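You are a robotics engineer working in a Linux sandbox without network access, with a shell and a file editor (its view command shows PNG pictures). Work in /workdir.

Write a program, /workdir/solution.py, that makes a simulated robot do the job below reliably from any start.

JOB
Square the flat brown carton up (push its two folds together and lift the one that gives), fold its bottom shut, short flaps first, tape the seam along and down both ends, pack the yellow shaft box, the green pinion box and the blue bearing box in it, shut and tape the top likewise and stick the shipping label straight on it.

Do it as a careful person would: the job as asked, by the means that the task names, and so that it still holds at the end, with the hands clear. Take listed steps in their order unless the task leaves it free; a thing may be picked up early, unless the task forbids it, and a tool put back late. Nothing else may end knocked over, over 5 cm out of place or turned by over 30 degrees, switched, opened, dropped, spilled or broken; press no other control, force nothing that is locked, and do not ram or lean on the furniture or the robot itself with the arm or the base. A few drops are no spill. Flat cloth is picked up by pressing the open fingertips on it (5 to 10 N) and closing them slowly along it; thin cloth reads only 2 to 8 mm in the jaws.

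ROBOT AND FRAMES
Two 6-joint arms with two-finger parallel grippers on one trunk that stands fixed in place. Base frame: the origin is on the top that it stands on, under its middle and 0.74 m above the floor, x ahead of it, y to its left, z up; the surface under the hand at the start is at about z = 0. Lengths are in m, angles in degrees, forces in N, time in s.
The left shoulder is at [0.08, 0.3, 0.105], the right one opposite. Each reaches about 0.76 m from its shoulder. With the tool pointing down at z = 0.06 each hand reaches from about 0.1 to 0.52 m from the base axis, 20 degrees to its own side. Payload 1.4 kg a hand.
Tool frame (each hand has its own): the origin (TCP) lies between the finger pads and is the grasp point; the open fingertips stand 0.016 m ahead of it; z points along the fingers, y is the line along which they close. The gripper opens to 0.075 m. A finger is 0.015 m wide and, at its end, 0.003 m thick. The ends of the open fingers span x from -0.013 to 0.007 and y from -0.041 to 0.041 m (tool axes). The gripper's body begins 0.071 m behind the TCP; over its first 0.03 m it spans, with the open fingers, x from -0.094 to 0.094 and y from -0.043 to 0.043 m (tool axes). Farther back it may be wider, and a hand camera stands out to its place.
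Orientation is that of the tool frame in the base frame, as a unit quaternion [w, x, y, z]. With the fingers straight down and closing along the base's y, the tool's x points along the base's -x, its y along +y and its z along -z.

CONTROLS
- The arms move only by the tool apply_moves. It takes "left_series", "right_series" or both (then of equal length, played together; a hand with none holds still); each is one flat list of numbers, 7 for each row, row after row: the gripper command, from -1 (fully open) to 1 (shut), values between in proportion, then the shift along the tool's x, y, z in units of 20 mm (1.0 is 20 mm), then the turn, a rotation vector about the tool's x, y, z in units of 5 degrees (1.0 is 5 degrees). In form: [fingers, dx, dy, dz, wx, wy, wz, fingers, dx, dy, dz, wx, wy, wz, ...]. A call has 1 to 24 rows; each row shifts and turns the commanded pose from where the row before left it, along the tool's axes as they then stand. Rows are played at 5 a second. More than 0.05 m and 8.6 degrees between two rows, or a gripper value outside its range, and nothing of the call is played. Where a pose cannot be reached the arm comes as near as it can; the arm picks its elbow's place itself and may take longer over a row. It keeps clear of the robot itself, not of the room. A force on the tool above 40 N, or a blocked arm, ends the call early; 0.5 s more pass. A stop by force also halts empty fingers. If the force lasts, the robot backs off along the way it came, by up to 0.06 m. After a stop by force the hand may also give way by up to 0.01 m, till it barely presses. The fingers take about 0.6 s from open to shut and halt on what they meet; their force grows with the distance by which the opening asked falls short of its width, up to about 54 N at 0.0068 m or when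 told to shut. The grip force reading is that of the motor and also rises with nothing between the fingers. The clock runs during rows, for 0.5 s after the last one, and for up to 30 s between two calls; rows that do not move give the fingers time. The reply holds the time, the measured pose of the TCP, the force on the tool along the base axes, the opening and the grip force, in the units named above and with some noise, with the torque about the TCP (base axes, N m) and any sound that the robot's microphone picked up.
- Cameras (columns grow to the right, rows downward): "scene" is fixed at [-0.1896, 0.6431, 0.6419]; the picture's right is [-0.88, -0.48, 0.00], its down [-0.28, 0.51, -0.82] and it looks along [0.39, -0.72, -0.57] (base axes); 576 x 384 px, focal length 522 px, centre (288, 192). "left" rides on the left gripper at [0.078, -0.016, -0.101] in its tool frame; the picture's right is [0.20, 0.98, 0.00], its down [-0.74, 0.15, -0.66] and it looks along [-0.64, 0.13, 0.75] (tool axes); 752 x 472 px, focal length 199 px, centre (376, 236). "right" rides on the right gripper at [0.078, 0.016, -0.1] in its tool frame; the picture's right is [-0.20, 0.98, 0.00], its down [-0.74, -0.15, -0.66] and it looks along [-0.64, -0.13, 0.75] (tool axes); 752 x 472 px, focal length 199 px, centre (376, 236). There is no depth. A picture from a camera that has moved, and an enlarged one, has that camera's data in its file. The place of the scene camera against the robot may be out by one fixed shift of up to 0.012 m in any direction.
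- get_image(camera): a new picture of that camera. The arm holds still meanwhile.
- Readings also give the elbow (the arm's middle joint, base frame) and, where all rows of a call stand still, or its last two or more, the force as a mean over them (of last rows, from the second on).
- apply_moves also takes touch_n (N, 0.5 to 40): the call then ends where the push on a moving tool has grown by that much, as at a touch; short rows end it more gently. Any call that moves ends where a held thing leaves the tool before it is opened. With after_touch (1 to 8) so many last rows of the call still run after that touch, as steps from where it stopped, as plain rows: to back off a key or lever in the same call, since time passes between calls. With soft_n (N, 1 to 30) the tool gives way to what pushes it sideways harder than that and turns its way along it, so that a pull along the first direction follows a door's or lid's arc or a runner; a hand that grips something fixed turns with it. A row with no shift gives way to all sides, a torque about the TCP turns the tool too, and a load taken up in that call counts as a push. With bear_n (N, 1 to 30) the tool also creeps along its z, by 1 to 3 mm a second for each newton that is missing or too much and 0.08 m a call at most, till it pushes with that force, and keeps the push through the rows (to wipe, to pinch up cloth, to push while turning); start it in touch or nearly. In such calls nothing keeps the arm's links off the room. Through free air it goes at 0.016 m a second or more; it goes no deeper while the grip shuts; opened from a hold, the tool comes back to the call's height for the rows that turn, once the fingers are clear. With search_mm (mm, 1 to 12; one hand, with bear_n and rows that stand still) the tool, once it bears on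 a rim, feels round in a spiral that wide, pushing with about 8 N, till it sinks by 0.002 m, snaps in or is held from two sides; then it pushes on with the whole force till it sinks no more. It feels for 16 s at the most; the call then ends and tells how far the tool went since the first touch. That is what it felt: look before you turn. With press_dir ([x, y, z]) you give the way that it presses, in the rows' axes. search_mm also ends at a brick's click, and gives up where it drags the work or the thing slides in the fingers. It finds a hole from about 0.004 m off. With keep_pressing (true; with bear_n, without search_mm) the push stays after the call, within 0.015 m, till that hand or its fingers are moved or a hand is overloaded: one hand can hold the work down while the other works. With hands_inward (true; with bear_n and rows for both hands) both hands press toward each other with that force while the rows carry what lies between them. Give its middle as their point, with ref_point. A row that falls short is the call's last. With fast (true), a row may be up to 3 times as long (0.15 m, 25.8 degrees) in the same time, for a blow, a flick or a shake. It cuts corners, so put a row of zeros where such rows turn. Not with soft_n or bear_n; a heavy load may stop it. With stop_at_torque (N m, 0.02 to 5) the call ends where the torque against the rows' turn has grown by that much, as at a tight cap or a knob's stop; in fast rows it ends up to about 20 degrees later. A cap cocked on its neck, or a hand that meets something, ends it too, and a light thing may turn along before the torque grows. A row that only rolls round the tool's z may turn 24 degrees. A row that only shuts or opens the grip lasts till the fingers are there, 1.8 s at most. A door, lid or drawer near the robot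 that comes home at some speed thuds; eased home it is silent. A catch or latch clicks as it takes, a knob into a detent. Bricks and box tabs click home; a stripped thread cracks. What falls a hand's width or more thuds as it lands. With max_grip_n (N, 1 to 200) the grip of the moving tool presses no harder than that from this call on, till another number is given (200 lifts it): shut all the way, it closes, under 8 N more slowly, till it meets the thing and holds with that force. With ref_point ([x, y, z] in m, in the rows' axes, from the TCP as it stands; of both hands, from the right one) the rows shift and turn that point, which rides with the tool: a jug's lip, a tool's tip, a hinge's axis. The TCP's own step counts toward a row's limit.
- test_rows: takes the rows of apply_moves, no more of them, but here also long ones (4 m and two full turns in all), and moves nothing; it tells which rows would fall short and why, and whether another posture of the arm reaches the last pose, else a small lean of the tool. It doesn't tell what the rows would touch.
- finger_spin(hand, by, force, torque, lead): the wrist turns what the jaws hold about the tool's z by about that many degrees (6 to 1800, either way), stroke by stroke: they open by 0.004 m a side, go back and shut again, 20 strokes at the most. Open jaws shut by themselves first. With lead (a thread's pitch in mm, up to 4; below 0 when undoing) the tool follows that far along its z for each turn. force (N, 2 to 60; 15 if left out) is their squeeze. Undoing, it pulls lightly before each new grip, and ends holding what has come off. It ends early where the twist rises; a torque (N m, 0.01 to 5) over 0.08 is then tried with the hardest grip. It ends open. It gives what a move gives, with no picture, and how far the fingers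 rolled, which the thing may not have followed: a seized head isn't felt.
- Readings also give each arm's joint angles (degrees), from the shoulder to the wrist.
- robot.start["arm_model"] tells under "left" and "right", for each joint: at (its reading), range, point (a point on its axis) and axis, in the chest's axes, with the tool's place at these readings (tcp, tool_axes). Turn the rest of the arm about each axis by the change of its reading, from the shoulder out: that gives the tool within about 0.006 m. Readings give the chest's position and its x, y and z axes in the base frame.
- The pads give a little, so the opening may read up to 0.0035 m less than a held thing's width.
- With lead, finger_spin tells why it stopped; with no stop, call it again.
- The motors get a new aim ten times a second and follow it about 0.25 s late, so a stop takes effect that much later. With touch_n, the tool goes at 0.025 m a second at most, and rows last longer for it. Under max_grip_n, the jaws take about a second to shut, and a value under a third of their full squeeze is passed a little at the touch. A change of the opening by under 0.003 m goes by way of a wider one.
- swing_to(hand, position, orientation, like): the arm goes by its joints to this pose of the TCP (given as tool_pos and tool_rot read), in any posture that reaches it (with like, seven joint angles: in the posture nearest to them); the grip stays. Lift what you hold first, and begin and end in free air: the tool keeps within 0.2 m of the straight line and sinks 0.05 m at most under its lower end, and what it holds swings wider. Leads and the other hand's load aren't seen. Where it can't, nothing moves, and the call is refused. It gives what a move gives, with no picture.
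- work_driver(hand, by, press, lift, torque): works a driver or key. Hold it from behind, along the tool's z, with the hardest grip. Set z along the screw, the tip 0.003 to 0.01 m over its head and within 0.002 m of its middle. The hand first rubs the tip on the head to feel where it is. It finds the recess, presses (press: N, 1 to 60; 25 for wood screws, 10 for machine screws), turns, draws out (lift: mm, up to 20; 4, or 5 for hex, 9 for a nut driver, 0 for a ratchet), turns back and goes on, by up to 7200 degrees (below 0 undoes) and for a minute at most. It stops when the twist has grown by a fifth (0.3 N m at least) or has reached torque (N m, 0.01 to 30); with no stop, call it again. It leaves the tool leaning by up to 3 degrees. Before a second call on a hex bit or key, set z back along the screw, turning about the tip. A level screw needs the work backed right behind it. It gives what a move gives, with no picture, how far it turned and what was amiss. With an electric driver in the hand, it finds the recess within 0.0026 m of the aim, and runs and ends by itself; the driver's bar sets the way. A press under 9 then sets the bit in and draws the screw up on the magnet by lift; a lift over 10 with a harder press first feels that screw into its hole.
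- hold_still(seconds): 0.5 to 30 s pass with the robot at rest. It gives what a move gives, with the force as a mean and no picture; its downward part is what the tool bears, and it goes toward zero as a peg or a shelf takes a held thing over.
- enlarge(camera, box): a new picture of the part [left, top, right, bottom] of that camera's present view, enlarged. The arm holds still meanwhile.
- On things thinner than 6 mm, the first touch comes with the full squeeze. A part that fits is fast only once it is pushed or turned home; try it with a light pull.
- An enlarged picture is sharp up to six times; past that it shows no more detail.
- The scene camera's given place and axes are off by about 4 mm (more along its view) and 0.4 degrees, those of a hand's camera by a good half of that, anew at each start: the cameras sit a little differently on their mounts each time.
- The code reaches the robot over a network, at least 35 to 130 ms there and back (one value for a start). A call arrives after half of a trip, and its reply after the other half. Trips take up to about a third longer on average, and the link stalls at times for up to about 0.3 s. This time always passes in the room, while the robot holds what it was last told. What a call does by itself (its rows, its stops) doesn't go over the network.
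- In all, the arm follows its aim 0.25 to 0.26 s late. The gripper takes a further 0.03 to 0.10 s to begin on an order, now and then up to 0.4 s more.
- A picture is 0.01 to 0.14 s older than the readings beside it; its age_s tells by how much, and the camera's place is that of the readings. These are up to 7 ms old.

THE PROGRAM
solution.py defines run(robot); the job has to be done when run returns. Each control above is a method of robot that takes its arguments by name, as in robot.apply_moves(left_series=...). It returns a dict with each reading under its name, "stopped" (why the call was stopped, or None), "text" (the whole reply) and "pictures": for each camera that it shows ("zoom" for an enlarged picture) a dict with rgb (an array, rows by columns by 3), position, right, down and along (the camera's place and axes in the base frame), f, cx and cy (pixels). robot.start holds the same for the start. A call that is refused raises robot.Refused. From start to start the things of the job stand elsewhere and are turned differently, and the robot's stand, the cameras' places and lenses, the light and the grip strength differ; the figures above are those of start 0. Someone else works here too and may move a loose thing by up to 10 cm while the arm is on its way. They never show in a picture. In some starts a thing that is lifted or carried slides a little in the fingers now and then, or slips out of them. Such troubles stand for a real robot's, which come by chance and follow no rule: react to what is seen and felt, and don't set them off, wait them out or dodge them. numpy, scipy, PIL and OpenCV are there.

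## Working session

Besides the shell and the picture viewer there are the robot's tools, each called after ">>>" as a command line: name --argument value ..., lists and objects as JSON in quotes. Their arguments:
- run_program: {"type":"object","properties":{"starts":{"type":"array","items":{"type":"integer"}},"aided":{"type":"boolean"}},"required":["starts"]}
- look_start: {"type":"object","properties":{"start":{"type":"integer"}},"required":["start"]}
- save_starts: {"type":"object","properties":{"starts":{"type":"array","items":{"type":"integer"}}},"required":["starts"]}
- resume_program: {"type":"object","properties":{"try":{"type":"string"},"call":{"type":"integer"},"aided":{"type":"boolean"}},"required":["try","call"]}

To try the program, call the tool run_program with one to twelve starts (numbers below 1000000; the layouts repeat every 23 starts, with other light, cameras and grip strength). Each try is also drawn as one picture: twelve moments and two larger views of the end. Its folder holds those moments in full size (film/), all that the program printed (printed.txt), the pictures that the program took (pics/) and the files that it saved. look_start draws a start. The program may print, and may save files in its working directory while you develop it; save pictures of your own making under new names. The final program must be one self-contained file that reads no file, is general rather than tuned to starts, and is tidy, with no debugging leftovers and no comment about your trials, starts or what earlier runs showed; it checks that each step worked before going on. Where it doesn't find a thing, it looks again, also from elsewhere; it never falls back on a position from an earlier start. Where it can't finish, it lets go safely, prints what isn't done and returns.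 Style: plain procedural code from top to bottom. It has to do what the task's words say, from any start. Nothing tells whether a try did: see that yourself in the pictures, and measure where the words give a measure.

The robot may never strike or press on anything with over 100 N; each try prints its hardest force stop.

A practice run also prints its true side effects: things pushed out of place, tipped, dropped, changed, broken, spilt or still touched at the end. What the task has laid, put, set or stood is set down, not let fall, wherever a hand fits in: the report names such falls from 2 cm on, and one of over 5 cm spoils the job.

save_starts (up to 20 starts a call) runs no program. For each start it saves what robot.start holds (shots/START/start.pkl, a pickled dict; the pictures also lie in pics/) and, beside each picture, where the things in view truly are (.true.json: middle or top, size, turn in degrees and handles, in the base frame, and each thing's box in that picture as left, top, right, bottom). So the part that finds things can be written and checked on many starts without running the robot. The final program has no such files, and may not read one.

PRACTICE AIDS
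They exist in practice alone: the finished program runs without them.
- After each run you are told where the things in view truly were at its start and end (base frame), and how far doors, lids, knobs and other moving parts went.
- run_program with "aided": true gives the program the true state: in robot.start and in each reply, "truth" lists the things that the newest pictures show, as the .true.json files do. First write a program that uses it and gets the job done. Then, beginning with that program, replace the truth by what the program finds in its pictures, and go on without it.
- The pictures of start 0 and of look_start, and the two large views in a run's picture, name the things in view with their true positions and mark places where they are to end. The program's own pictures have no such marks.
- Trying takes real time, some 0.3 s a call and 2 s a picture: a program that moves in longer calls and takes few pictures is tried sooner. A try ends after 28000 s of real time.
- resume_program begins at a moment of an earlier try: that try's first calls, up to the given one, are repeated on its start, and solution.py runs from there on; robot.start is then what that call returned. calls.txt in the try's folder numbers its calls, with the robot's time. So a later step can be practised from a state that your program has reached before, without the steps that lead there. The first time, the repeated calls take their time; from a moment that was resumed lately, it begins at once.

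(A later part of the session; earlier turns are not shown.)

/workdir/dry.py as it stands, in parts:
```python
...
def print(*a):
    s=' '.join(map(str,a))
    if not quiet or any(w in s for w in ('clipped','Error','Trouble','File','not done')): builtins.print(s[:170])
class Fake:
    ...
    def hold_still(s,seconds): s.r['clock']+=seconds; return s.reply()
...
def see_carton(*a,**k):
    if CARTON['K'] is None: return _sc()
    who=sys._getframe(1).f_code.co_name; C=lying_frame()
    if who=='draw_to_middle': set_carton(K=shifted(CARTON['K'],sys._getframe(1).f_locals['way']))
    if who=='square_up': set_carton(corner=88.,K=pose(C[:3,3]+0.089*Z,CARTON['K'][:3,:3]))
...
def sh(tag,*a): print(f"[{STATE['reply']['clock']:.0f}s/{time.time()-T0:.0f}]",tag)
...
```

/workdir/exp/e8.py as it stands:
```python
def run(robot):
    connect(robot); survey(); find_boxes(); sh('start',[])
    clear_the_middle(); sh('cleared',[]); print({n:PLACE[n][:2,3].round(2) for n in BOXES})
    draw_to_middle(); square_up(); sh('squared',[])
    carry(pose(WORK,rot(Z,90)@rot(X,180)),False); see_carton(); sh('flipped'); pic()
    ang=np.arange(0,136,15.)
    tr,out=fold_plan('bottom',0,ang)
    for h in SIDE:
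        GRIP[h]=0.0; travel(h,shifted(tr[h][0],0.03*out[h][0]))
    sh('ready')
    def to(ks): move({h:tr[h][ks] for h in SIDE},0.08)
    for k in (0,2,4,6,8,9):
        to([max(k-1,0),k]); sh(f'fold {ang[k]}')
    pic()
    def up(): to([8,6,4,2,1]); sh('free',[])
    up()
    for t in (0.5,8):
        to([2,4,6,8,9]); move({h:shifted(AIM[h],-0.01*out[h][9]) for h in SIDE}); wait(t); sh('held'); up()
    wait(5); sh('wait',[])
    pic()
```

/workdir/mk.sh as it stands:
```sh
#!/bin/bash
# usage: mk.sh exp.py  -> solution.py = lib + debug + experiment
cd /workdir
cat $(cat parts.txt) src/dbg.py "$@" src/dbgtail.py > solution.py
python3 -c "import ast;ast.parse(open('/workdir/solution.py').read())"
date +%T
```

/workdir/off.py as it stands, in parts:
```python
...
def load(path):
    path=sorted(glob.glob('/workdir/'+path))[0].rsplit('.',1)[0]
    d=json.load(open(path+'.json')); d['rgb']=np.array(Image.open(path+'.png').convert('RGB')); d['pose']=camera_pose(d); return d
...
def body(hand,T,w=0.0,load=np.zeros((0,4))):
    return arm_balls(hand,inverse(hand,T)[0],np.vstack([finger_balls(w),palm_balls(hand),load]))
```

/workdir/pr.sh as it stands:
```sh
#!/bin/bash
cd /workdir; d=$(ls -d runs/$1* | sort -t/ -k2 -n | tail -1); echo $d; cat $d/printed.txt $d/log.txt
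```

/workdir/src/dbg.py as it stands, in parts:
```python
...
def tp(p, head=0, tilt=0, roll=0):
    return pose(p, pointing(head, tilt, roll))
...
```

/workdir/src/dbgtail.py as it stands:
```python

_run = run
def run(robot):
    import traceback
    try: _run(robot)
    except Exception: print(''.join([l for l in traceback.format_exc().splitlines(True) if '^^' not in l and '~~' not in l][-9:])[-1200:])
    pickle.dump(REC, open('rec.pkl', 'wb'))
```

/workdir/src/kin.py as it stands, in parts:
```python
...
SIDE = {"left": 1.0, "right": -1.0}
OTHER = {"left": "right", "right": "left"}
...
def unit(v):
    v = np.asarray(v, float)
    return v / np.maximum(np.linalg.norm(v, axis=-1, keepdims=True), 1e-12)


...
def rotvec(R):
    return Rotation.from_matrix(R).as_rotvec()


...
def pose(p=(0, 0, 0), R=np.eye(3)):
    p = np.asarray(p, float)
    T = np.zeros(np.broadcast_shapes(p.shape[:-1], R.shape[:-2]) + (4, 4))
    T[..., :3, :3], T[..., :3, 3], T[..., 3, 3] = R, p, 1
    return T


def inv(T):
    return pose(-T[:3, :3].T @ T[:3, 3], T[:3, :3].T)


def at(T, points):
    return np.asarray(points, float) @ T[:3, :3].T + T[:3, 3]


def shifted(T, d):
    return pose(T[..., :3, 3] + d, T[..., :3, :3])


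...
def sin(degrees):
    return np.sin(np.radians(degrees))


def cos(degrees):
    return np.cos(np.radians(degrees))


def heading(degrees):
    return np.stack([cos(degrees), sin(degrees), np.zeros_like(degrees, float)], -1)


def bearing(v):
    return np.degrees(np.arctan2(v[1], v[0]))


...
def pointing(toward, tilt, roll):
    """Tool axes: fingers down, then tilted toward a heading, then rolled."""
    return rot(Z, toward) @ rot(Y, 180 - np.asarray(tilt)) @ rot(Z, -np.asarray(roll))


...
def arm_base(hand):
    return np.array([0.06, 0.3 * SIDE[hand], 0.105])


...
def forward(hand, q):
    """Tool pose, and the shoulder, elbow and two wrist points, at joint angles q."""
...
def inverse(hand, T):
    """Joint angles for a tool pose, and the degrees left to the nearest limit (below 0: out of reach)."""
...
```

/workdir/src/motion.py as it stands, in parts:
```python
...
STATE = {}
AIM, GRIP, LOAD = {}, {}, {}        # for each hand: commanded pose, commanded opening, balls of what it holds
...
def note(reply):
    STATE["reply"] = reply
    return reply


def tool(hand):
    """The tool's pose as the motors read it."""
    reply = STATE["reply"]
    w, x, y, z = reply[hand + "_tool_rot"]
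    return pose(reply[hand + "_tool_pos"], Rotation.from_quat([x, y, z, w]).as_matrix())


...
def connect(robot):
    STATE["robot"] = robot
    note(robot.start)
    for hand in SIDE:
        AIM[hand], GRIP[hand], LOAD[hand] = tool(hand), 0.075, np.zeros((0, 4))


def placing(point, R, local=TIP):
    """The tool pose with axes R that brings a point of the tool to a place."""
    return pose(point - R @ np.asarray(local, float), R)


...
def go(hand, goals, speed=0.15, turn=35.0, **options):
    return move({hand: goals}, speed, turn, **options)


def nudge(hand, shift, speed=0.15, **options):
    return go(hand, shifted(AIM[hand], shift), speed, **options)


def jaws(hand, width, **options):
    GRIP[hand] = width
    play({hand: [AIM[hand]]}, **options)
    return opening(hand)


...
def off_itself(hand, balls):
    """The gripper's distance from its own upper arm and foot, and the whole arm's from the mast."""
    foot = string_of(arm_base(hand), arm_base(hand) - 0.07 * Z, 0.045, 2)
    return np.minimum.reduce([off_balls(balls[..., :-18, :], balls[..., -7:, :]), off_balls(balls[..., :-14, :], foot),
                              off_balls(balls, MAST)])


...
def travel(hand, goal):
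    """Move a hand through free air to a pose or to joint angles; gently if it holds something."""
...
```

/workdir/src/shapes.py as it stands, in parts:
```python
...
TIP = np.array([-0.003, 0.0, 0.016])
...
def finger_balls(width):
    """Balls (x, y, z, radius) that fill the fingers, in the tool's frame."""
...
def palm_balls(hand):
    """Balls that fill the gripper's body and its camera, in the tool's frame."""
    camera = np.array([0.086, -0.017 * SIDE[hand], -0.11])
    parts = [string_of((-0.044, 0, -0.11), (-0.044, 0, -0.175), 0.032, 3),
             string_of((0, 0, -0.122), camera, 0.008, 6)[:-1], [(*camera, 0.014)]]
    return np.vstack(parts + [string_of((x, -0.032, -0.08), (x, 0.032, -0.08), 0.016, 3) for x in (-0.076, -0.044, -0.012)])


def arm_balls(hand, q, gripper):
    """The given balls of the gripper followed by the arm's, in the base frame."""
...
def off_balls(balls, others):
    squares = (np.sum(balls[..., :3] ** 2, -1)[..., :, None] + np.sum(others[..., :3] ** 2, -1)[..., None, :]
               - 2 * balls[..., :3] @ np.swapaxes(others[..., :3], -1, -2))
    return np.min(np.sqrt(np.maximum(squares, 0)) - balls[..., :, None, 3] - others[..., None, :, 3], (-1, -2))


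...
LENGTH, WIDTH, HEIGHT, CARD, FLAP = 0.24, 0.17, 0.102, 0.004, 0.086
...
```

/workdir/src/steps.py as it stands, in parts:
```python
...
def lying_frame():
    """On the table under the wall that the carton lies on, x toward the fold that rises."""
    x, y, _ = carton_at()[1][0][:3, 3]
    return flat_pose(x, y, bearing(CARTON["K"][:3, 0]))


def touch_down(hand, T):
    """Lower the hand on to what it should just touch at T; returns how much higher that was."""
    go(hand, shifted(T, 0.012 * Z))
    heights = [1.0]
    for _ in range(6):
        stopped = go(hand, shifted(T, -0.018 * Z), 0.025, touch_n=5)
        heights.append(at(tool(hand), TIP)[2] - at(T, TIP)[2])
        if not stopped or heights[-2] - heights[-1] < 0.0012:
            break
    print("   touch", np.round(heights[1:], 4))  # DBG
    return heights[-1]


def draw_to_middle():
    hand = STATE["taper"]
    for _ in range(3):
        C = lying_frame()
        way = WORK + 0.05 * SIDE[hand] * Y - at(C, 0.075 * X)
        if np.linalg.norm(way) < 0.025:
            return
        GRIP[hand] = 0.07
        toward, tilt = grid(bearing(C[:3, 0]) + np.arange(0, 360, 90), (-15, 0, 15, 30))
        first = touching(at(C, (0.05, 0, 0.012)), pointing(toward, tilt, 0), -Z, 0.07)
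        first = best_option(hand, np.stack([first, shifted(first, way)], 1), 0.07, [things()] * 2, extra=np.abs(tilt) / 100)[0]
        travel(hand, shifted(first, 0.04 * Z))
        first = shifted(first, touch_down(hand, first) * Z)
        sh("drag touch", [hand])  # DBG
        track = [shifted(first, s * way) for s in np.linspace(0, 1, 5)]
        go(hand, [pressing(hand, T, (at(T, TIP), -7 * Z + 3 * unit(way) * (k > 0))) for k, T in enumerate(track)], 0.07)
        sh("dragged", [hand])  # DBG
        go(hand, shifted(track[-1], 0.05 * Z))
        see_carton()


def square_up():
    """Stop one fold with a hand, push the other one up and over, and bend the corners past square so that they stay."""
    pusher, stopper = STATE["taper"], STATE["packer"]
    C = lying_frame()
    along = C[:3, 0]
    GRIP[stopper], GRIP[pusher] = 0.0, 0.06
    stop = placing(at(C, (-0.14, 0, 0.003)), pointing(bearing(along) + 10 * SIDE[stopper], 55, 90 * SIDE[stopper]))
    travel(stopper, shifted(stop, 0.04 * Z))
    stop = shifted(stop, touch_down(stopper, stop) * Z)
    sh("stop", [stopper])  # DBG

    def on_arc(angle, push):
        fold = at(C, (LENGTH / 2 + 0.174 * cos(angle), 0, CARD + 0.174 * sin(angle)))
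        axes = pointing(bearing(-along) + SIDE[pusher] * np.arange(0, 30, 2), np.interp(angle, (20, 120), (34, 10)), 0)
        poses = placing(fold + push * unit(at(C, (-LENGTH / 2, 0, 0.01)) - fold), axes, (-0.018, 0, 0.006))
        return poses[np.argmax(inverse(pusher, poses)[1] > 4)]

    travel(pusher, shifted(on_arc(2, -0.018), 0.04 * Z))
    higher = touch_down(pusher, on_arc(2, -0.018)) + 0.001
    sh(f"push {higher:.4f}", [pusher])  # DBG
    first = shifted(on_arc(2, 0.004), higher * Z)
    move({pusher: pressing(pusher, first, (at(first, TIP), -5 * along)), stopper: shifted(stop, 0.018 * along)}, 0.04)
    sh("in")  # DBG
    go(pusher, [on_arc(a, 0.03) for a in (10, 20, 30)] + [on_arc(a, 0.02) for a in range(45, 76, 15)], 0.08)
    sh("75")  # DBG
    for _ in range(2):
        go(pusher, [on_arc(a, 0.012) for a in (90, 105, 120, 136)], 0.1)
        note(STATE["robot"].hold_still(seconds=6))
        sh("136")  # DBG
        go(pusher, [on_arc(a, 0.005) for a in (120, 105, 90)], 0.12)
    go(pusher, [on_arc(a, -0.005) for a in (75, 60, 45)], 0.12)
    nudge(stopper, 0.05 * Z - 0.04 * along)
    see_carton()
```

```bash
cd /workdir && cat exp/e5.py; cut -c1-200 runs/017_start19/log.txt | head -30; cat > fitk.py <<'E'
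exec(open('/workdir/off.py').read())
rows=[]
for f in sorted(glob.glob('/workdir/runs/*/rec.pkl')):
    for h,clock,A,T,F,M,why in pickle.load(open(f,'rb')):
        if why: continue
        qa,qt=inverse(h,A)[0],inverse(h,T)[0]
        _, (shoulder, elbow, wrist, centre) = forward(h, qt)
        across = heading(qt[0] + 90)
        axes = np.array([Z, across, across, across, unit(np.cross(centre - wrist, across)), -T[:3, 2]])
        pts = np.array([arm_base(h), shoulder, elbow, wrist, centre, centre])
        tq=np.cross(axes,T[:3,3]-pts)@np.array(F)+axes@np.array(M)
        rows.append(np.r_[np.radians(qt-qa),tq])
rows=np.array(rows)
for j in range(6):
    d,t=rows[:,j],rows[:,6+j]; print(j,'sd deg',np.degrees(d.std()).round(2),'mean',np.degrees(d.mean()).round(2),'k',(d@t/(d@d)).round(1),(t@t/(d@t)).round(1),np.corrcoef(d,t)[0,1].round(2))
E
python3 fitk.py
```

```text
def flat():
    c=true_world(); K=c['K']; f=carton_blocks(K,c['corner'])[1][0][:3,3]; return flat_pose(f[0],f[1],bearing(K[:3,0]))
def run(robot):
    connect(robot); take('scene'); take('left'); take('right'); C=flat(); sh('start')
    u=C[:3,0]
    GRIP['right']=0.0; GRIP['left']=0.06
    B=placing(at(C,[-0.134,0,0.0]),pointing(80,55,-90))
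    travel('right',shifted(B,0.04*Z)); sh('b',R)
    go('right',shifted(B,-0.008*Z),0.06); nudge('right',u*0.012,0.04); sh('b in',R)
    P=placing(at(C,[0.31,0,0.0]),pointing(-90,36,0),[-0.013,0,0.016])
    travel('left',shifted(P,0.04*Z)); sh('p',L)
    go('left',shifted(P,-0.003*Z),0.06); sh('p down',L)
    def arc(a,push):
        fold=at(C,[0.12+0.174*cos(a),0,0.004+0.174*sin(a)]); d=unit(at(C,[-0.12,0,0])-fold)
        return placing(fold+push*d,pointing(-90,np.interp(a,[0,20,120],[36,36,10]),0),[-0.018,0,0.006])
    for a,p in ((2,0.01),(2,0.03),(5,0.04),(8,0.05),(11,0.05),(15,0.04),(25,0.03),(40,0.02),(60,0.02)):
        go('left',chk('left',arc(a,p)),0.05); sh(f'{a} {p}')
    zoom(at(C,[0.08,0,0.05]),0.7)
    for a in (75,90,105,120,135):
        go('left',chk('left',[arc(b,0.02) for b in np.linspace(a-15 if a==75 else a-45,a,4)]),0.08); sh(str(a))
        if a in(90,135): zoom(at(C,[0.0,0,0.08]),0.7)
        if a>75: go('left',chk('left',[arc(b,0.01) for b in np.linspace(a,a-55,5)]),0.12); sh('back',L)
    note(robot.hold_still(seconds=5));sh('wait',[])
    zoom(at(C,[0.0,0,0.08]),0.7)
[33s/6] start: l[0.245 0.087 0.106] e[0 0 0] 0d F[0 2 -1] r[0.204 -0.331 0.123] e[0 0 0] 0d F[0 -1 0] | K[0.245 0.085 0.007] yaw90 up-y~0 c2 b[0?,0,0,0] t[0?,0,0,0]
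[36s/9] b: r[0.244 -0.135 0.042] e[0 -1 2] 0d F[1 -2 1] | K[0.245 0.085 0.007] yaw90 up-y~0 c2 b[0?,0,0,0] t[0?,0,0,0]
   stop: stopped in row 2 (right hand): the force on the tool passed its limit at 40 N (the readings are from after the stop); the commanded pose is now the measured one
[38s/13] b in: r[0.25 -0.123 0.007] e[0 0 0] 0d F[0 0 0] | K[0.245 0.085 0.007] yaw90 up-y~0 c2 b[0?,0,0,0] t[0?,0,0,0]
clipped left [0.246 0.33  0.045] [  26.   -5.  130.   73.  -32. -121.] -3.4
[41s/17] p: l[0.244 0.316 0.035] e[0 -2 1] 0d F[2 0 0] | K[0.245 0.085 0.007] yaw90 up-y~0 c2 b[0?,0,0,0] t[0?,0,0,0]
clipped left [0.244 0.33  0.035] [  26.   -4.  132.   70.  -32. -118.] -0.4
clipped left [0.245 0.33  0.024] [  26.   -3.  134.   67.  -32. -119.] -1.4
clipped left [0.245 0.33  0.013] [  26.   -2.  135.   64.  -32. -120.] -2.4
clipped left [0.246 0.33  0.002] [  26.   -0.  137.   61.  -32. -121.] -3.4
   stop: stopped in row 4 (left hand): the force on the tool passed its limit at 40 N (the readings are from after the stop); the commanded pose is now the measured one
[43s/20] p down: l[0.244 0.317 0.007] e[0 0 0] 0d F[0 0 2] | K[0.245 0.085 0.007] yaw90 up-y~0 c2 b[0?,0,0,0] t[0?,0,0,0]
[44s/22] 2 0.01: l[0.248 0.313 0.005] e[1 23 12] 5d F[-6 13 22] r[0.251 -0.123 0.006] e[1 0 -1] 0d F[0 0 0] | K[0.245 0.085 0.007] yaw90 up-y~0 c2 b[0?,0,0,0] t[0?,0,0,0]
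[45s/23] 2 0.03: l[0.247 0.31 0.004] e[1 40 11] 11d F[-7 16 24] r[0.251 -0.123 0.006] e[1 0 -1] 0d F[0 0 0] | K[0.245 0.085 0.007] yaw90 up-y~0 c2 b[0?,0,0,0] t[0?,0,0,0]
   stop: stopped in row 2 (left hand): the force on the tool passed its limit at 40 N (the readings are from after the stop); the commanded pose is now the measured one
[46s/25] 5 0.04: l[0.248 0.313 0.007] e[0 0 0] 0d F[-1 2 0] r[0.251 -0.123 0.007] e[1 0 -1] 0d F[0 0 0] | K[0.245 0.085 0.007] yaw90 up-y~0 c2 b[0?,0,0,0] t[0?,0,0,0]
[48s/28] 8 0.05: l[0.257 0.286 0.007] e[11 38 -1] 10d F[-2 16 10] r[0.252 -0.125 0.007] e[2 -2 0] 1d F[-1 -8 4] | K[0.245 0.079 0.006] yaw91 up-y~0 c2 b[0?,0,0,0] t[0?,0,0,0]
[49s/31] 11 0.05: l[0.255 0.285 0.009] e[9 38 -7] 11d F[1 14 2] r[0.253 -0.126 0.006] e[3 -3 -1] 1d F[-1 -9 3] | K[0.246 0.077 0.007] yaw91 up-y~0 c2 b[0?,0,0,0] t[0?,0,0,0]
[50s/33] 15 0.04: l[0.253 0.286 0.016] e[8 31 -12] 9d F[1 7 -2] r[0.253 -0.126 0.006] e[3 -3 -1] 1d F[0 -8 3] | K[0.247 0.077 0.01 ] yaw90 up-y~1 c2 b[0?,0,0,0] t[0?,0,0,0]
[51s/35] 25 0.03: l[0.255 0.283 0.046] e[9 29 -9] 8d F[0 11 -1] r[0.254 -0.126 0.006] e[3 -3 -1] 1d F[0 -8 2] | K[0.248 0.077 0.025] yaw90 up-y~5 c2 b[0?,0,0,0] t[0?,0,0,0]
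[53s/38] 40 0.02: l[0.254 0.276 0.086] e[8 34 -7] 9d F[0 10 0] r[0.254 -0.127 0.006] e[3 -4 -1] 1d F[1 -10 4] | K[0.247 0.074 0.044] yaw90 up-y~11 c2 b[0?,0,0,0] t[0?,0,0,2]
[54s/41] 60 0.02: l[0.251 0.223 0.134] e[6 25 3] 6d F[1 9 6] r[0.254 -0.127 0.006] e[4 -4 -1] 1d F[0 -7 4] | K[0.245 0.049 0.068] yaw91 up-y~0 c50 b[0?,0,0,0] t[0?,0,0,1]
[56s/46] 75: l[0.251 0.178 0.161] e[5 20 14] 5d F[0 8 9] r[0.255 -0.128 0.005] e[5 -5 -2] 2d F[1 -8 2] | K[0.245 0.029 0.081] yaw91 up-y~0 c66 b[-0,0,0,0] t[0?,0,0,1]
[60s/54] 90: l[0.25 0.122 0.176] e[5 8 24] 5d F[2 4 15] r[0.256 -0.129 0.005] e[5 -6 -2] 2d F[0 -9 2] | K[0.246 0.002 0.089] yaw92 up-y~0 c85 b[-0,0,0,0] t[0?,0,0,1]
[62s/61] back: l[0.252 0.268 0.085] e[6 8 1] 2d F[-1 2 2] | K[0.244 0.069 0.045] yaw92 up-y~0 c29 b[-0,0,0,0] t[-1,0,0,1]
[66s/68] 105: l[0.254 0.059 0.17 ] e[9 -13 24] 8d F[-1 1 4] r[0.255 -0.128 0.003] e[5 -5 -4] 2d F[1 -2 0] | K[0.246 -0.028 0.084] yaw92 up-y~0 c108 b[-0,0,0,0] t[-1,0,0,1]
[68s/73] back: l[0.253 0.238 0.124] e[7 7 7] 3d F[2 3 5] | K[0.244 0.056 0.063] yaw92 up-y~1 c44 b[-0,1,0,0] t[-1,0,0,1]
[71s/79] 120: l[0.25 0.02 0.144] e[6 -12 16] 6d F[-2 3 -1] r[0.254 -0.127 0.003] e[4 -4 -4] 2d F[0 0 0] | K[0.245 -0.045 0.072] yaw93 up-y~0 c126 b[-0,1,0,0] t[-1,0,0,1]
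[74s/85] back: l[0.248 0.192 0.145] e[2 -2 3] 2d F[1 -1 2] | K[0.24 0.034 0.084] yaw93 up-y~0 c70 b[-0,1,0,0] t[-1,0,0,1]
[77s/90] 135: l[0.242 0.018 0.118] e[-3 22 19] 3d F[-1 8 2] r[0.254 -0.127 0.003] e[3 -4 -4] 2d F[-1 -3 -1] | K[0.245 -0.048 0.07 ] yaw90 up-y~2 c135 b[-0,1,0,0] t[-1,0,0,1]
0 sd deg 0.86 mean 0.08 k 1.4 199.2 0.08
1 sd deg 1.03 mean 0.06 k 6.4 93.1 0.28
2 sd deg 1.0 mean -0.26 k 11.9 160.4 0.25
3 sd deg 1.03 mean 0.32 k 5.9 99.3 0.24
4 sd deg 0.64 mean 0.1 k 1.6 108.4 0.11
5 sd deg 1.41 mean 0.15 k 0.3 25.7 0.12
```

```bash
cd /workdir && python3 - <<'E'
s=open('src/steps.py').read()
a=s.index("def touch_down"); b=s.index("def draw_to_middle")
s=s[:a]+s[b:]
s=s.replace("first = shifted(first, touch_down(hand, first) * Z)","first = shifted(first, feel(hand, first, -Z))")
a=s.index("def square_up")
s=s[:a]+'''def square_up():
    """Stop one fold with a hand, push the other one up and over, and bend the corners past square so that they stay."""
    pusher, stopper = STATE["taper"], STATE["packer"]
    C = lying_frame()
    along = C[:3, 0]
    GRIP[stopper] = GRIP[pusher] = 0.0
    stop = placing(at(C, (-0.135, 0, 0.003)), pointing(bearing(along) + 10 * SIDE[stopper], 50, 90 * SIDE[stopper]))
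    travel(stopper, shifted(stop, 0.04 * Z))
    feel(stopper, stop, -Z)
    nudge(stopper, -0.002 * Z)
    sh("stop", [stopper])  # DBG

    def on_arc(angle, push):
        fold = at(C, (LENGTH / 2 + 0.172 * cos(angle), 0, CARD + 0.172 * sin(angle)))
        axes = pointing(bearing(-along), np.interp(angle, (20, 100), (35, 0)), 90 * SIDE[pusher])
        return placing(fold + (push - 0.006) * unit(at(C, (-LENGTH / 2, 0, 0)) - fold), axes, TIP - 0.01 * Z)

    travel(pusher, shifted(on_arc(2, -0.015), 0.04 * Z))
    C = shifted(C, feel(pusher, on_arc(2, -0.015), -Z) + 0.002 * Z)
    C = shifted(C, feel(pusher, on_arc(2, 0), -along, 0.015, 0.035) - 0.002 * Z)
    sh("in")  # DBG
    for a in (10, 20, 30, 40, 50, 60, 75):
        go(pusher, on_arc(a, min(0.02, a / 1000)), 0.08)
        sh(str(a))  # DBG
    for _ in range(2):
        go(pusher, [on_arc(a, 0.012) for a in (90, 105, 120, 136)], 0.1)
        note(STATE["robot"].hold_still(seconds=6))
        sh("136")  # DBG
        go(pusher, [on_arc(a, 0.005) for a in (120, 105, 90)], 0.12)
    go(pusher, [on_arc(a, -0.005) for a in (75, 60, 45)], 0.12)
    nudge(stopper, 0.05 * Z - 0.04 * along)
    see_carton()
'''
open('src/steps.py','w').write(s)
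s=open('src/motion.py').read()
s=s.replace('''def jaws(hand''','''def feel(hand, T, way, before=0.012, beyond=0.018):
    """Bring the hand along a way on to what it should just touch at T; returns the shift at which it did."""
    go(hand, shifted(T, -before * way))
    depths = [-1.0]
    for _ in range(6):
        stopped = go(hand, shifted(T, beyond * way), 0.025, touch_n=5)
        depths.append((at(tool(hand), TIP) - at(T, TIP)) @ way)
        if not stopped or depths[-1] - depths[-2] < 0.002:
            break
    print("   touch", np.round(depths[1:], 4), bool(stopped))  # DBG
    return depths[-1] * way


def jaws(hand''')
open('src/motion.py','w').write(s)
E
./mk.sh exp/e8.py; for s in 1 5 19; do python3 dry.py $s -q; done; grep -n "" runs/021_start5/calls.txt | sed -n 36,50p | cut -c1-120
```

```text
23:33:30
1 clock 151 calls 81 cpu 2
clipped right [ 0.302 -0.194  0.099] [-12.  31. 114.  88.  54. -52.] -0.1
5 clock 151 calls 81 cpu 1
19 clock 136 calls 73 cpu 1
36:36 54.9 s apply_moves
37:37 55.7 s apply_moves
38:38 56.5 s apply_moves
39:39 58.0 s apply_moves
40:40 59.2 s apply_moves
41:41 61.3 s apply_moves
42:42 62.5 s apply_moves
43:43 64.9 s apply_moves
44:44 65.7 s apply_moves
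45:45 67.3 s apply_moves
46:46 68.5 s apply_moves
47:47 71.6 s apply_moves
48:48 72.4 s apply_moves
49:49 73.2 s apply_moves
50:50 74.4 s apply_moves
```

>>> resume_program --try "021_start5" --call 42 --aided true

```text
start 5: the program ran to its end; ended at 96 s after 31 calls; force stops 0; side effects: none; picture: runs/022_start5/film.png
truly, at the start (base frame, m): flat brown carton middle [0.316, 0.24, 0.002], turned 101.0 degrees; yellow shaft box middle [0.191, 0.015, 0.017], turned -5.0 degrees; flat brown carton inside top [0.359, 0.249, 0.089], turned 101.0 degrees; green pinion box middle [0.181, -0.083, 0.015], turned -57.0 degrees; blue bearing box middle [0.326, -0.017, 0.01], turned 109.0 degrees; shipping label middle [0.085, 0.606, 0.075], turned 89.0 degrees; flat brown carton front bottom flap middle [0.408, 0.258, 0.002], turned to 0.0 degrees (shut 90.0, open 0.0); flat brown carton left bottom flap middle [0.411, 0.223, 0.009], turned to 0.0 degrees (shut 90.0, open 0.0); flat brown carton left wall middle [0.322, 0.206, 0.009], turned to 2.0 degrees (shut 90.0, open 0.0); flat brown carton back bottom flap middle [0.374, 0.425, 0.012], turned to 0.0 degrees (shut 90.0, open 0.0); flat brown carton back wall middle [0.282, 0.407, 0.012], turned to 178.0 degrees (shut 90.0, open 0.0); flat brown carton front top flap middle [0.224, 0.222, 0.002], turned to 0.0 degrees (shut 90.0, open 0.0); flat brown carton left top flap middle [0.234, 0.188, 0.009], turned to 0.0 degrees (shut 90.0, open 0.0); flat brown carton back top flap middle [0.19, 0.388, 0.012], turned to 0.0 degrees (shut 90.0, open 0.0); red tape gun middle [0.264, 0.67, 0.029], turned -90.0 degrees
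truly, at the end (base frame, m): flat brown carton middle [0.273, -0.023, 0.002], turned 104.0 degrees; flat brown carton inside top [0.316, -0.012, 0.089], turned 104.0 degrees; green pinion box middle [0.298, -0.3, 0.015], turned -90.0 degrees; flat brown carton left wall middle [0.282, -0.057, 0.009], turned to 2.0 degrees (shut 90.0, open 0.0); flat brown carton left top flap middle [0.195, -0.079, 0.009], turned to 0.0 degrees (shut 90.0, open 0.0); flat brown carton left bottom flap middle [0.369, -0.034, 0.009], turned to 0.0 degrees (shut 90.0, open 0.0); flat brown carton front top flap middle [0.182, -0.046, 0.002], turned to 0.1 degrees (shut 90.0, open 0.0); flat brown carton front bottom flap middle [0.364, 0.001, 0.002], turned to 0.0 degrees (shut 90.0, open 0.0); flat brown carton back wall middle [0.231, 0.142, 0.012], turned to 178.0 degrees (shut 90.0, open 0.0); flat brown carton back bottom flap middle [0.322, 0.165, 0.012], turned to 0.0 degrees (shut 90.0, open 0.0); flat brown carton back top flap middle [0.14, 0.118, 0.012], turned to 0.0 degrees (shut 90.0, open 0.0)
truly, parts that move: flat brown carton front bottom flap turns from 90 (shut) to 0 (open) degrees: 0 at the start, 0 to 0 on the way, 0 at the end; flat brown carton left bottom flap turns from 90 (shut) to 0 (open) degrees: 0 at the start, 0 to 0 on the way, 0 at the end; flat brown carton left wall turns from 90 (shut) to 0 (open) degrees: 2 at the start, 2 to 2 on the way, 2 at the end; flat brown carton back bottom flap turns from 90 (shut) to 0 (open) degrees: 0 at the start, 0 to 0 on the way, 0 at the end; flat brown carton back wall turns from 90 (shut) to 0 (open) degrees: 178 at the start, 178 to 178 on the way, 178 at the end; flat brown carton front top flap turns from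 90 (shut) to 0 (open) degrees: 0 at the start, 0 to 0.1 on the way, 0.1 at the end; flat brown carton left top flap turns from 90 (shut) to 0 (open) degrees: 0 at the start, 0 to 0 on the way, 0 at the end; flat brown carton back top flap turns from 90 (shut) to 0 (open) degrees: 0 at the start, 0 to 0 on the way, 0 at the end
```

```bash
cd /workdir && ./pr.sh | cut -c1-200
```

```text
runs/022_start5
[62s/124] start: | K[0.252 0.06 0.007] yaw104 up-y~0 c2 b[0?,0,0,0] t[0?,0,0,0]
[73s/147] cleared: | K[0.252 0.06 0.007] yaw104 up-y~0 c2 b[0?,0,0,0] t[0?,0,0,0]
{'yellow shaft box': array([ 0.27, -0.37]), 'green pinion box': array([ 0.3, -0.3]), 'blue bearing box': array([ 0.2, -0.3])}
   touch [0.0016 0.0026] True
[81s/159] stop: r[0.307 -0.154 0. ] e[1 -1 2] 0d F[0 -1 1] | K[0.252 0.06 0.007] yaw104 up-y~0 c2 b[0?,0,0,0] t[0?,0,0,0]
   TEXT 83 left hand out of reach, approached as far as the arm can: row 7 (row 7: the arm would meet the robot's body; short by 0.021 m and 7.0 degrees)
   settle left 0.021 7.7
   TEXT 84 left hand out of reach, approached as far as the arm can: row 1 (row 1: the arm would meet the robot's body; short by 0.011 m and 4.0 degrees)
   TEXT 84 left hand out of reach, approached as far as the arm can: row 1 (row 1: the arm would meet the robot's body; short by 0.026 m and 0.0 degrees)
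   TEXT 85 left hand out of reach, approached as far as the arm can: row 1 (row 1: the arm would meet the robot's body; short by 0.004 m and 0.0 degrees)
   touch [-0.0459] False
   touch [0.051] False
[89s/173] in: l[0.229 0.215 0.108] e[20 -11 58] 7d F[1 0 1] r[0.308 -0.154 0. ] e[1 -1 2] 0d F[0 1 2] | K[0.252 0.06 0.007] yaw104 up-y~0 c2 b[0?,0,0,0] t[0?,0,0,0]
[90s/175] 10: l[0.237 0.184 0.127] e[21 -15 55] 7d F[0 -1 -2] r[0.308 -0.154 0. ] e[1 -1 2] 0d F[0 1 2] | K[0.252 0.06 0.007] yaw104 up-y~0 c2 b[0?,0,0,0] t[0?,0,0,0]
[92s/177] 20: l[0.244 0.165 0.153] e[23 -17 54] 7d F[-3 0 -2] r[0.308 -0.154 0. ] e[1 -1 2] 0d F[-1 1 1] | K[0.252 0.06 0.007] yaw104 up-y~0 c2 b[0?,0,0,0] t[0?,0,0,0]
[92s/179] 30: l[0.249 0.151 0.176] e[25 -19 52] 7d F[-2 0 -1] r[0.308 -0.154 0. ] e[1 -1 2] 0d F[-1 0 2] | K[0.252 0.06 0.007] yaw104 up-y~0 c2 b[0?,0,0,0] t[0?,0,0,0]
[94s/181] 40: l[0.253 0.135 0.199] e[26 -19 51] 7d F[-3 0 -4] r[0.308 -0.154 0. ] e[1 -1 2] 0d F[0 1 1] | K[0.252 0.06 0.007] yaw104 up-y~0 c2 b[0?,0,0,0] t[0?,0,0,0]
   TEXT 94 left hand out of reach, approached as far as the arm can: row 2 (row 2: joint 4 at its end (1 is at the shoulder); short by 0.008 m and 1.0 degrees)
[94s/183] 50: l[0.265 0.115 0.211] e[32 -20 44] 4d F[0 1 -2] r[0.307 -0.154 0. ] e[1 -1 2] 0d F[1 1 2] | K[0.252 0.06 0.007] yaw104 up-y~0 c2 b[0?,0,0,0] t[0?,0,0,0]
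   TEXT 95 left hand out of reach, approached as far as the arm can: row 1 (row 1: joint 4 at its end (1 is at the shoulder); short by 0.013 m and 2.0 degrees)
[95s/184] 60: l[0.265 0.113 0.212] e[27 0 28] 4d F[-1 1 -3] r[0.308 -0.154 0. ] e[1 -1 2] 0d F[0 0 1] | K[0.252 0.06 0.007] yaw104 up-y~0 c2 b[0?,0,0,0] t[0?,0,0,0]
   TEXT 96 left hand out of reach, approached as far as the arm can: row 1 (row 1: joint 4 at its end (1 is at the shoulder); short by 0.013 m and 2.0 degrees)
[96s/186] 75: l[0.267 0.11 0.212] e[18 36 13] 9d F[-1 1 -1] r[0.307 -0.154 0. ] e[1 -1 2] 0d F[0 0 1] | K[0.252 0.06 0.007] yaw104 up-y~0 c2 b[0?,0,0,0] t[0?,0,0,0]
clipped left [0.249 0.058 0.22 ] [-43.  10.  72.  91.  -4.  57.] -3.4
clipped left [0.254 0.039 0.224] [-45.  18.  61.  98.  -2.  60.] -9.7
clipped left [0.258 0.025 0.222] [-47.  23.  54. 100.  -1.  62.] -12.4
clipped left [0.262 0.01  0.22 ] [-48.  28.  46. 104.  -1.  63.] -16.1
  File "solution.py", line 396, in move
    return play({hand: poses[1:] for hand, poses in tracks.items()}, **options)
  File "solution.py", line 900, in play
    why = _play(tracks, **o)
  File "solution.py", line 369, in play
    paths[hand] = [AIM[hand]] + [reachable(hand, T) for T in poses[first:first + size]]
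  File "solution.py", line 333, in reachable
    raise Trouble(f"the {hand} arm does not reach")
<run_path>.Trouble: the left arm does not reach
```

```bash
cd /workdir && cat > exp/e9.py <<'E'
def run(robot):
    connect(robot); rng=np.random.default_rng(1); out=[]
    def test(h,T):
        step=inv(AIM[h])@T
        r=robot.test_rows(**{h+'_series':[float(v) for v in [1-GRIP[h]/0.0375,*(step[:3,3]/0.02),*(np.degrees(rotvec(step[:3,:3]))/5)]]})
        out.append((h,T,AIM[h],AIM[OTHER[h]],GRIP[h],{k:v for k,v in r.items() if k not in ('pictures','truth')}))
    def rand(h,lo,hi):
        while True:
            T=pose(rng.uniform(lo,hi)*[1,SIDE[h],1],pointing(rng.uniform(-180,180),rng.uniform(0,70),rng.uniform(-180,180)))
            if inverse(h,T)[1]>3: return T
    for h in SIDE: go(h,tp([0.33,0.3*SIDE[h],0.13],0,10,0))
    for i in range(260): test('left',rand('left',[0.05,-0.05,0.01],[0.3,0.6,0.2]))
    for k in range(3):
        go('right',tp([0.27,-0.03,0.15],*[(60,45,0),(90,30,-60),(20,20,0)][k]))
        if k==2:
            for h in SIDE: jaws(h,0.0)
        for i in range(70): test('left',rand('left',[0.17,-0.06,0.1],[0.37,0.1,0.22]))
    pickle.dump(out,open('tests.pkl','wb'))
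E
./mk.sh exp/e9.py
```

```text
23:38:00
```

>>> run_program --starts '[19]' --aided true

```text
start 19: the program ran to its end; ended at 41 s after 477 calls; force stops 0; side effects: none; picture: runs/023_start19/film.png
truly, at the start (base frame, m): yellow shaft box middle [0.195, -0.24, 0.017], turned -66.0 degrees; flat brown carton inside top [0.28, 0.105, 0.089], turned 90.0 degrees; green pinion box middle [0.312, -0.3, 0.015], turned 25.0 degrees; shipping label middle [0.092, 0.5, 0.075], turned 90.0 degrees; flat brown carton back bottom flap middle [0.329, 0.275, 0.012], turned to 0.0 degrees (shut 90.0, open 0.0); flat brown carton back wall middle [0.235, 0.275, 0.012], turned to 178.0 degrees (shut 90.0, open 0.0); flat brown carton front bottom flap middle [0.329, 0.105, 0.002], turned to 0.0 degrees (shut 90.0, open 0.0); flat brown carton left bottom flap middle [0.325, 0.07, 0.009], turned to 0.0 degrees (shut 90.0, open 0.0); flat brown carton back top flap middle [0.141, 0.275, 0.012], turned to 0.0 degrees (shut 90.0, open 0.0); flat brown carton left wall middle [0.235, 0.07, 0.009], turned to 2.0 degrees (shut 90.0, open 0.0); red tape gun middle [0.28, 0.586, 0.029], turned -82.0 degrees; flat brown carton left top flap middle [0.145, 0.07, 0.009], turned to 0.0 degrees (shut 90.0, open 0.0); label feeder middle [0.059, 0.5, 0.038], turned 90.0 degrees
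truly, at the end (base frame, m): flat brown carton middle [0.235, 0.105, 0.002], turned 90.0 degrees; yellow shaft box middle [0.195, -0.24, 0.017], turned -66.0 degrees; flat brown carton inside top [0.28, 0.105, 0.089], turned 90.0 degrees; green pinion box middle [0.312, -0.3, 0.015], turned 25.0 degrees; blue bearing box middle [0.252, -0.08, 0.01], turned -102.0 degrees; shipping label middle [0.092, 0.5, 0.075], turned 90.0 degrees; flat brown carton back bottom flap middle [0.329, 0.275, 0.012], turned to 0.0 degrees (shut 90.0, open 0.0); flat brown carton back wall middle [0.235, 0.275, 0.012], turned to 178.0 degrees (shut 90.0, open 0.0); flat brown carton left wall middle [0.235, 0.07, 0.009], turned to 2.0 degrees (shut 90.0, open 0.0); flat brown carton left bottom flap middle [0.325, 0.07, 0.009], turned to 0.0 degrees (shut 90.0, open 0.0); flat brown carton front bottom flap middle [0.329, 0.105, 0.002], turned to 0.0 degrees (shut 90.0, open 0.0); flat brown carton left top flap middle [0.145, 0.07, 0.009], turned to 0.0 degrees (shut 90.0, open 0.0); flat brown carton back top flap middle [0.141, 0.275, 0.012], turned to 0.0 degrees (shut 90.0, open 0.0); flat brown carton front top flap middle [0.141, 0.105, 0.002], turned to 0.0 degrees (shut 90.0, open 0.0); red tape gun middle [0.28, 0.586, 0.029], turned -82.0 degrees; label feeder middle [0.059, 0.5, 0.038], turned 90.0 degrees
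truly, parts that move: flat brown carton back bottom flap turns from 90 (shut) to 0 (open) degrees: 0 at the start, 0 to 0 on the way, 0 at the end; flat brown carton back wall turns from 90 (shut) to 0 (open) degrees: 178 at the start, 178 to 178 on the way, 178 at the end; flat brown carton front bottom flap turns from 90 (shut) to 0 (open) degrees: 0 at the start, 0 to 0 on the way, 0 at the end; flat brown carton left bottom flap turns from 90 (shut) to 0 (open) degrees: 0 at the start, 0 to 0 on the way, 0 at the end; flat brown carton back top flap turns from 90 (shut) to 0 (open) degrees: 0 at the start, 0 to 0 on the way, 0 at the end; flat brown carton left wall turns from 90 (shut) to 0 (open) degrees: 2 at the start, 2 to 2 on the way, 2 at the end; flat brown carton left top flap turns from 90 (shut) to 0 (open) degrees: 0 at the start, 0 to 0 on the way, 0 at the end; flat brown carton front top flap turns from 90 (shut) to 0 (open) degrees: 0 at the start, 0 to 0 on the way, 0 at the end
```

```bash
cd /workdir && ./pr.sh | cut -c1-200; python3 - <<'E'
import pickle,re,collections
o=pickle.load(open('/workdir/runs/023_start19/tests.pkl','rb'))
print(o[0][-1])
c=collections.Counter(re.sub(r'-?[\d.]+','#',x[-1]['text']) for x in o)
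for k,v in c.most_common(12): print(v,k[:300])
E
```

```text
runs/023_start19
{'stopped': None, 'text': 'every row is in reach', 'every row is in reach': ''}
317 every row is in reach
66 left hand would fall short: row # (row #: the arm would meet the other arm; short by # m and # degrees; no clear posture reaches the last pose from here; it does with the tool turned by [#, #, #] degrees about the base axes)
28 left hand would fall short: row # (row #: the arm would meet the robot's body; short by # m and # degrees; no clear posture reaches the last pose from here; it does with the tool turned by [#, #, #] degrees about the base axes)
25 left hand would fall short: row # (row #: the arm would meet the robot's body; short by # m and # degrees; no clear posture reaches the last pose from here)
10 left hand would fall short: row # (row #: the arm would meet the other arm; short by # m and # degrees; no clear posture reaches the last pose from here)
9 left hand would fall short: row # (row #: joint # at its end (# is at the shoulder); short by # m and # degrees; another posture of the arm reaches the last pose)
5 left hand would fall short: row # (row #: the arm would meet the robot's body; short by # m and # degrees; another posture of the arm reaches the last pose)
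5 left hand would fall short: row # (row #: the arm would meet the other arm; short by # m and # degrees; another posture of the arm reaches the last pose)
4 left hand would fall short: row # (row #: joint # at its end (# is at the shoulder); short by # m and # degrees; no clear posture reaches the last pose from here; it does with the tool turned by [#, #, #] degrees about the base axes)
1 left hand would fall short: row # (row #: joint # at its end (# is at the shoulder); short by # m and # degrees; no clear posture reaches the last pose from here)cat: runs/023_start19/log.txt: No such file or directory
```

```bash
cd /workdir && cat > t.py <<'E'
exec(open('/workdir/off.py').read())
o=pickle.load(open('/workdir/runs/023_start19/tests.pkl','rb'))
D=[]
for i,(h,T,A,O,w,r) in enumerate(o):
    t=r['text']
    if 'another posture' in t or 'joint' in t: continue
    D.append((i,T,O,w,'body' in t,'other arm' in t,inverse(h,T)[0]))
B=[d for d in D if d[0]<260]
g=np.vstack([finger_balls(.075),palm_balls('left')])
for lab in (0,1):
    print(lab,np.sort([off_itself('left',arm_balls('left',d[6],g)) for d in B if d[4]==lab])[:60 if lab==0 else 99].round(3)[::3])
for d in B:
    if d[4]: print(d[1][:3,3].round(2),d[6].round(0),end=' ;')
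    if d[0]>110: break
print()
for lo,hi in ((260,400),(400,470)):
  for lab in (0,1):
    print(lo,lab,np.sort([off_balls(body('left',d[1],d[3]),body('right',d[2],d[3])) for d in D if lo<=d[0]<hi and d[5]==lab]).round(3)[::2])
E
python3 t.py
```

```text
0 [0.005 0.01  0.015 0.017 0.022 0.025 0.027 0.031 0.032 0.034 0.037 0.041 0.044 0.046 0.049 0.052 0.056 0.059 0.062 0.063]
1 [-0.061 -0.047 -0.04  -0.035 -0.029 -0.026 -0.023 -0.02  -0.016 -0.011 -0.008 -0.005 -0.001  0.002  0.003  0.004  0.042  0.054]
[0.1  0.21 0.05] [-64.   2. 131.  75.  -3.  -3.] ;[0.15 0.28 0.01] [-138.   13.  164.   64.   40.   83.] ;[0.14 0.44 0.02] [  73.  -21.  147.   55.  -26. -100.] ;[0.06 0.07 0.14] [-106.   -1.  105.   83.    8.  -65.] ;[0.09 0.28 0.04] [-67. -28. 151.  73.  11.  16.] ;[0.08 0.18 0.03] [-88. -13. 140.  63.  15.  40.] ;[0.16 0.4  0.04] [ 64. -34. 148.  67.  -1. 104.] ;[0.09 0.27 0.08] [-112.  -15.  143.   84.   14.   -7.] ;[0.1  0.26 0.08] [-93. -32. 142.  83.  12.  -8.] ;[0.12 0.2  0.11] [-55. -46. 135.  84. -18. -96.] ;[0.08 0.21 0.04] [-119.    4.  139.   69.   25.   14.] ;[0.14 0.16 0.15] [-42. -62. 140.  56. -17.  -2.] ;[0.1  0.27 0.03] [-161.   14.  156.   64.   12.   -9.] ;[0.13 0.42 0.02] [ 40. -23. 148.  57.   1. -74.] ;[0.12 0.2  0.04] [-14.  26. 131.  77. -35. -25.] ;[0.08 0.43 0.07] [  55.  -33.  140.   80.    6. -111.] ;[0.1  0.37 0.06] [ 67.  -5. 134.  76.  -1.   8.] ;[0.05 0.37 0.05] [ 76. -40. 147.  73.  14.  22.] ;[0.17 0.32 0.08] [  2. -34. 138.  78.  -8. -78.] ;[0.13 0.27 0.05] [ 59.  18. 149.  70. -31.  -6.] ;[0.19 0.37 0.09] [-26. -22. 145.  74.  34. -70.] ;[0.06 0.04 0.07] [-110.  -12.  134.   38.   23.  -26.] ;[0.09 0.02 0.08] [-95. -35. 158.  13.  33. 113.] ;[0.14 0.27 0.07] [  8. -19. 138.  83. -27. -73.] ;[0.11 0.26 0.08] [ 14. -34. 144.  84.  -8.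  48.] ;[ 0.08 -0.01  0.07] [-78.   7. 110.  52. -26. -39.] ;[0.12 0.3  0.09] [ 15. -42. 138.  84.   6.  48.] ;[0.06 0.08 0.02] [-127.   33.  124.   63.   58.    9.] ;[0.13 0.31 0.05] [-20. -41. 148.  76.   1. -55.] ;
260 0 [-0.033 -0.021 -0.021 -0.019 -0.018 -0.018 -0.016 -0.016 -0.016 -0.015 -0.014 -0.012 -0.012 -0.011 -0.009 -0.009 -0.008 -0.006 -0.006 -0.003 -0.002  0.002  0.004  0.006  0.008  0.012  0.014  0.015
  0.016  0.019  0.021  0.022  0.023  0.024  0.027  0.027  0.032  0.033  0.036  0.038  0.039  0.043  0.045  0.049  0.052  0.061  0.076]
260 1 [-0.052 -0.044 -0.041 -0.039 -0.035 -0.034 -0.032 -0.032 -0.029 -0.026 -0.024 -0.022 -0.019 -0.018 -0.017 -0.016 -0.013 -0.006 -0.005]
400 0 [-0.024 -0.014 -0.001  0.006  0.01   0.013  0.014  0.016  0.018  0.022  0.024  0.04   0.048  0.068  0.074]
400 1 [-0.06  -0.056 -0.054 -0.051 -0.049 -0.047 -0.044 -0.041 -0.037 -0.035 -0.031 -0.027 -0.026 -0.023 -0.021 -0.02  -0.018 -0.015 -0.007  0.   ]
```

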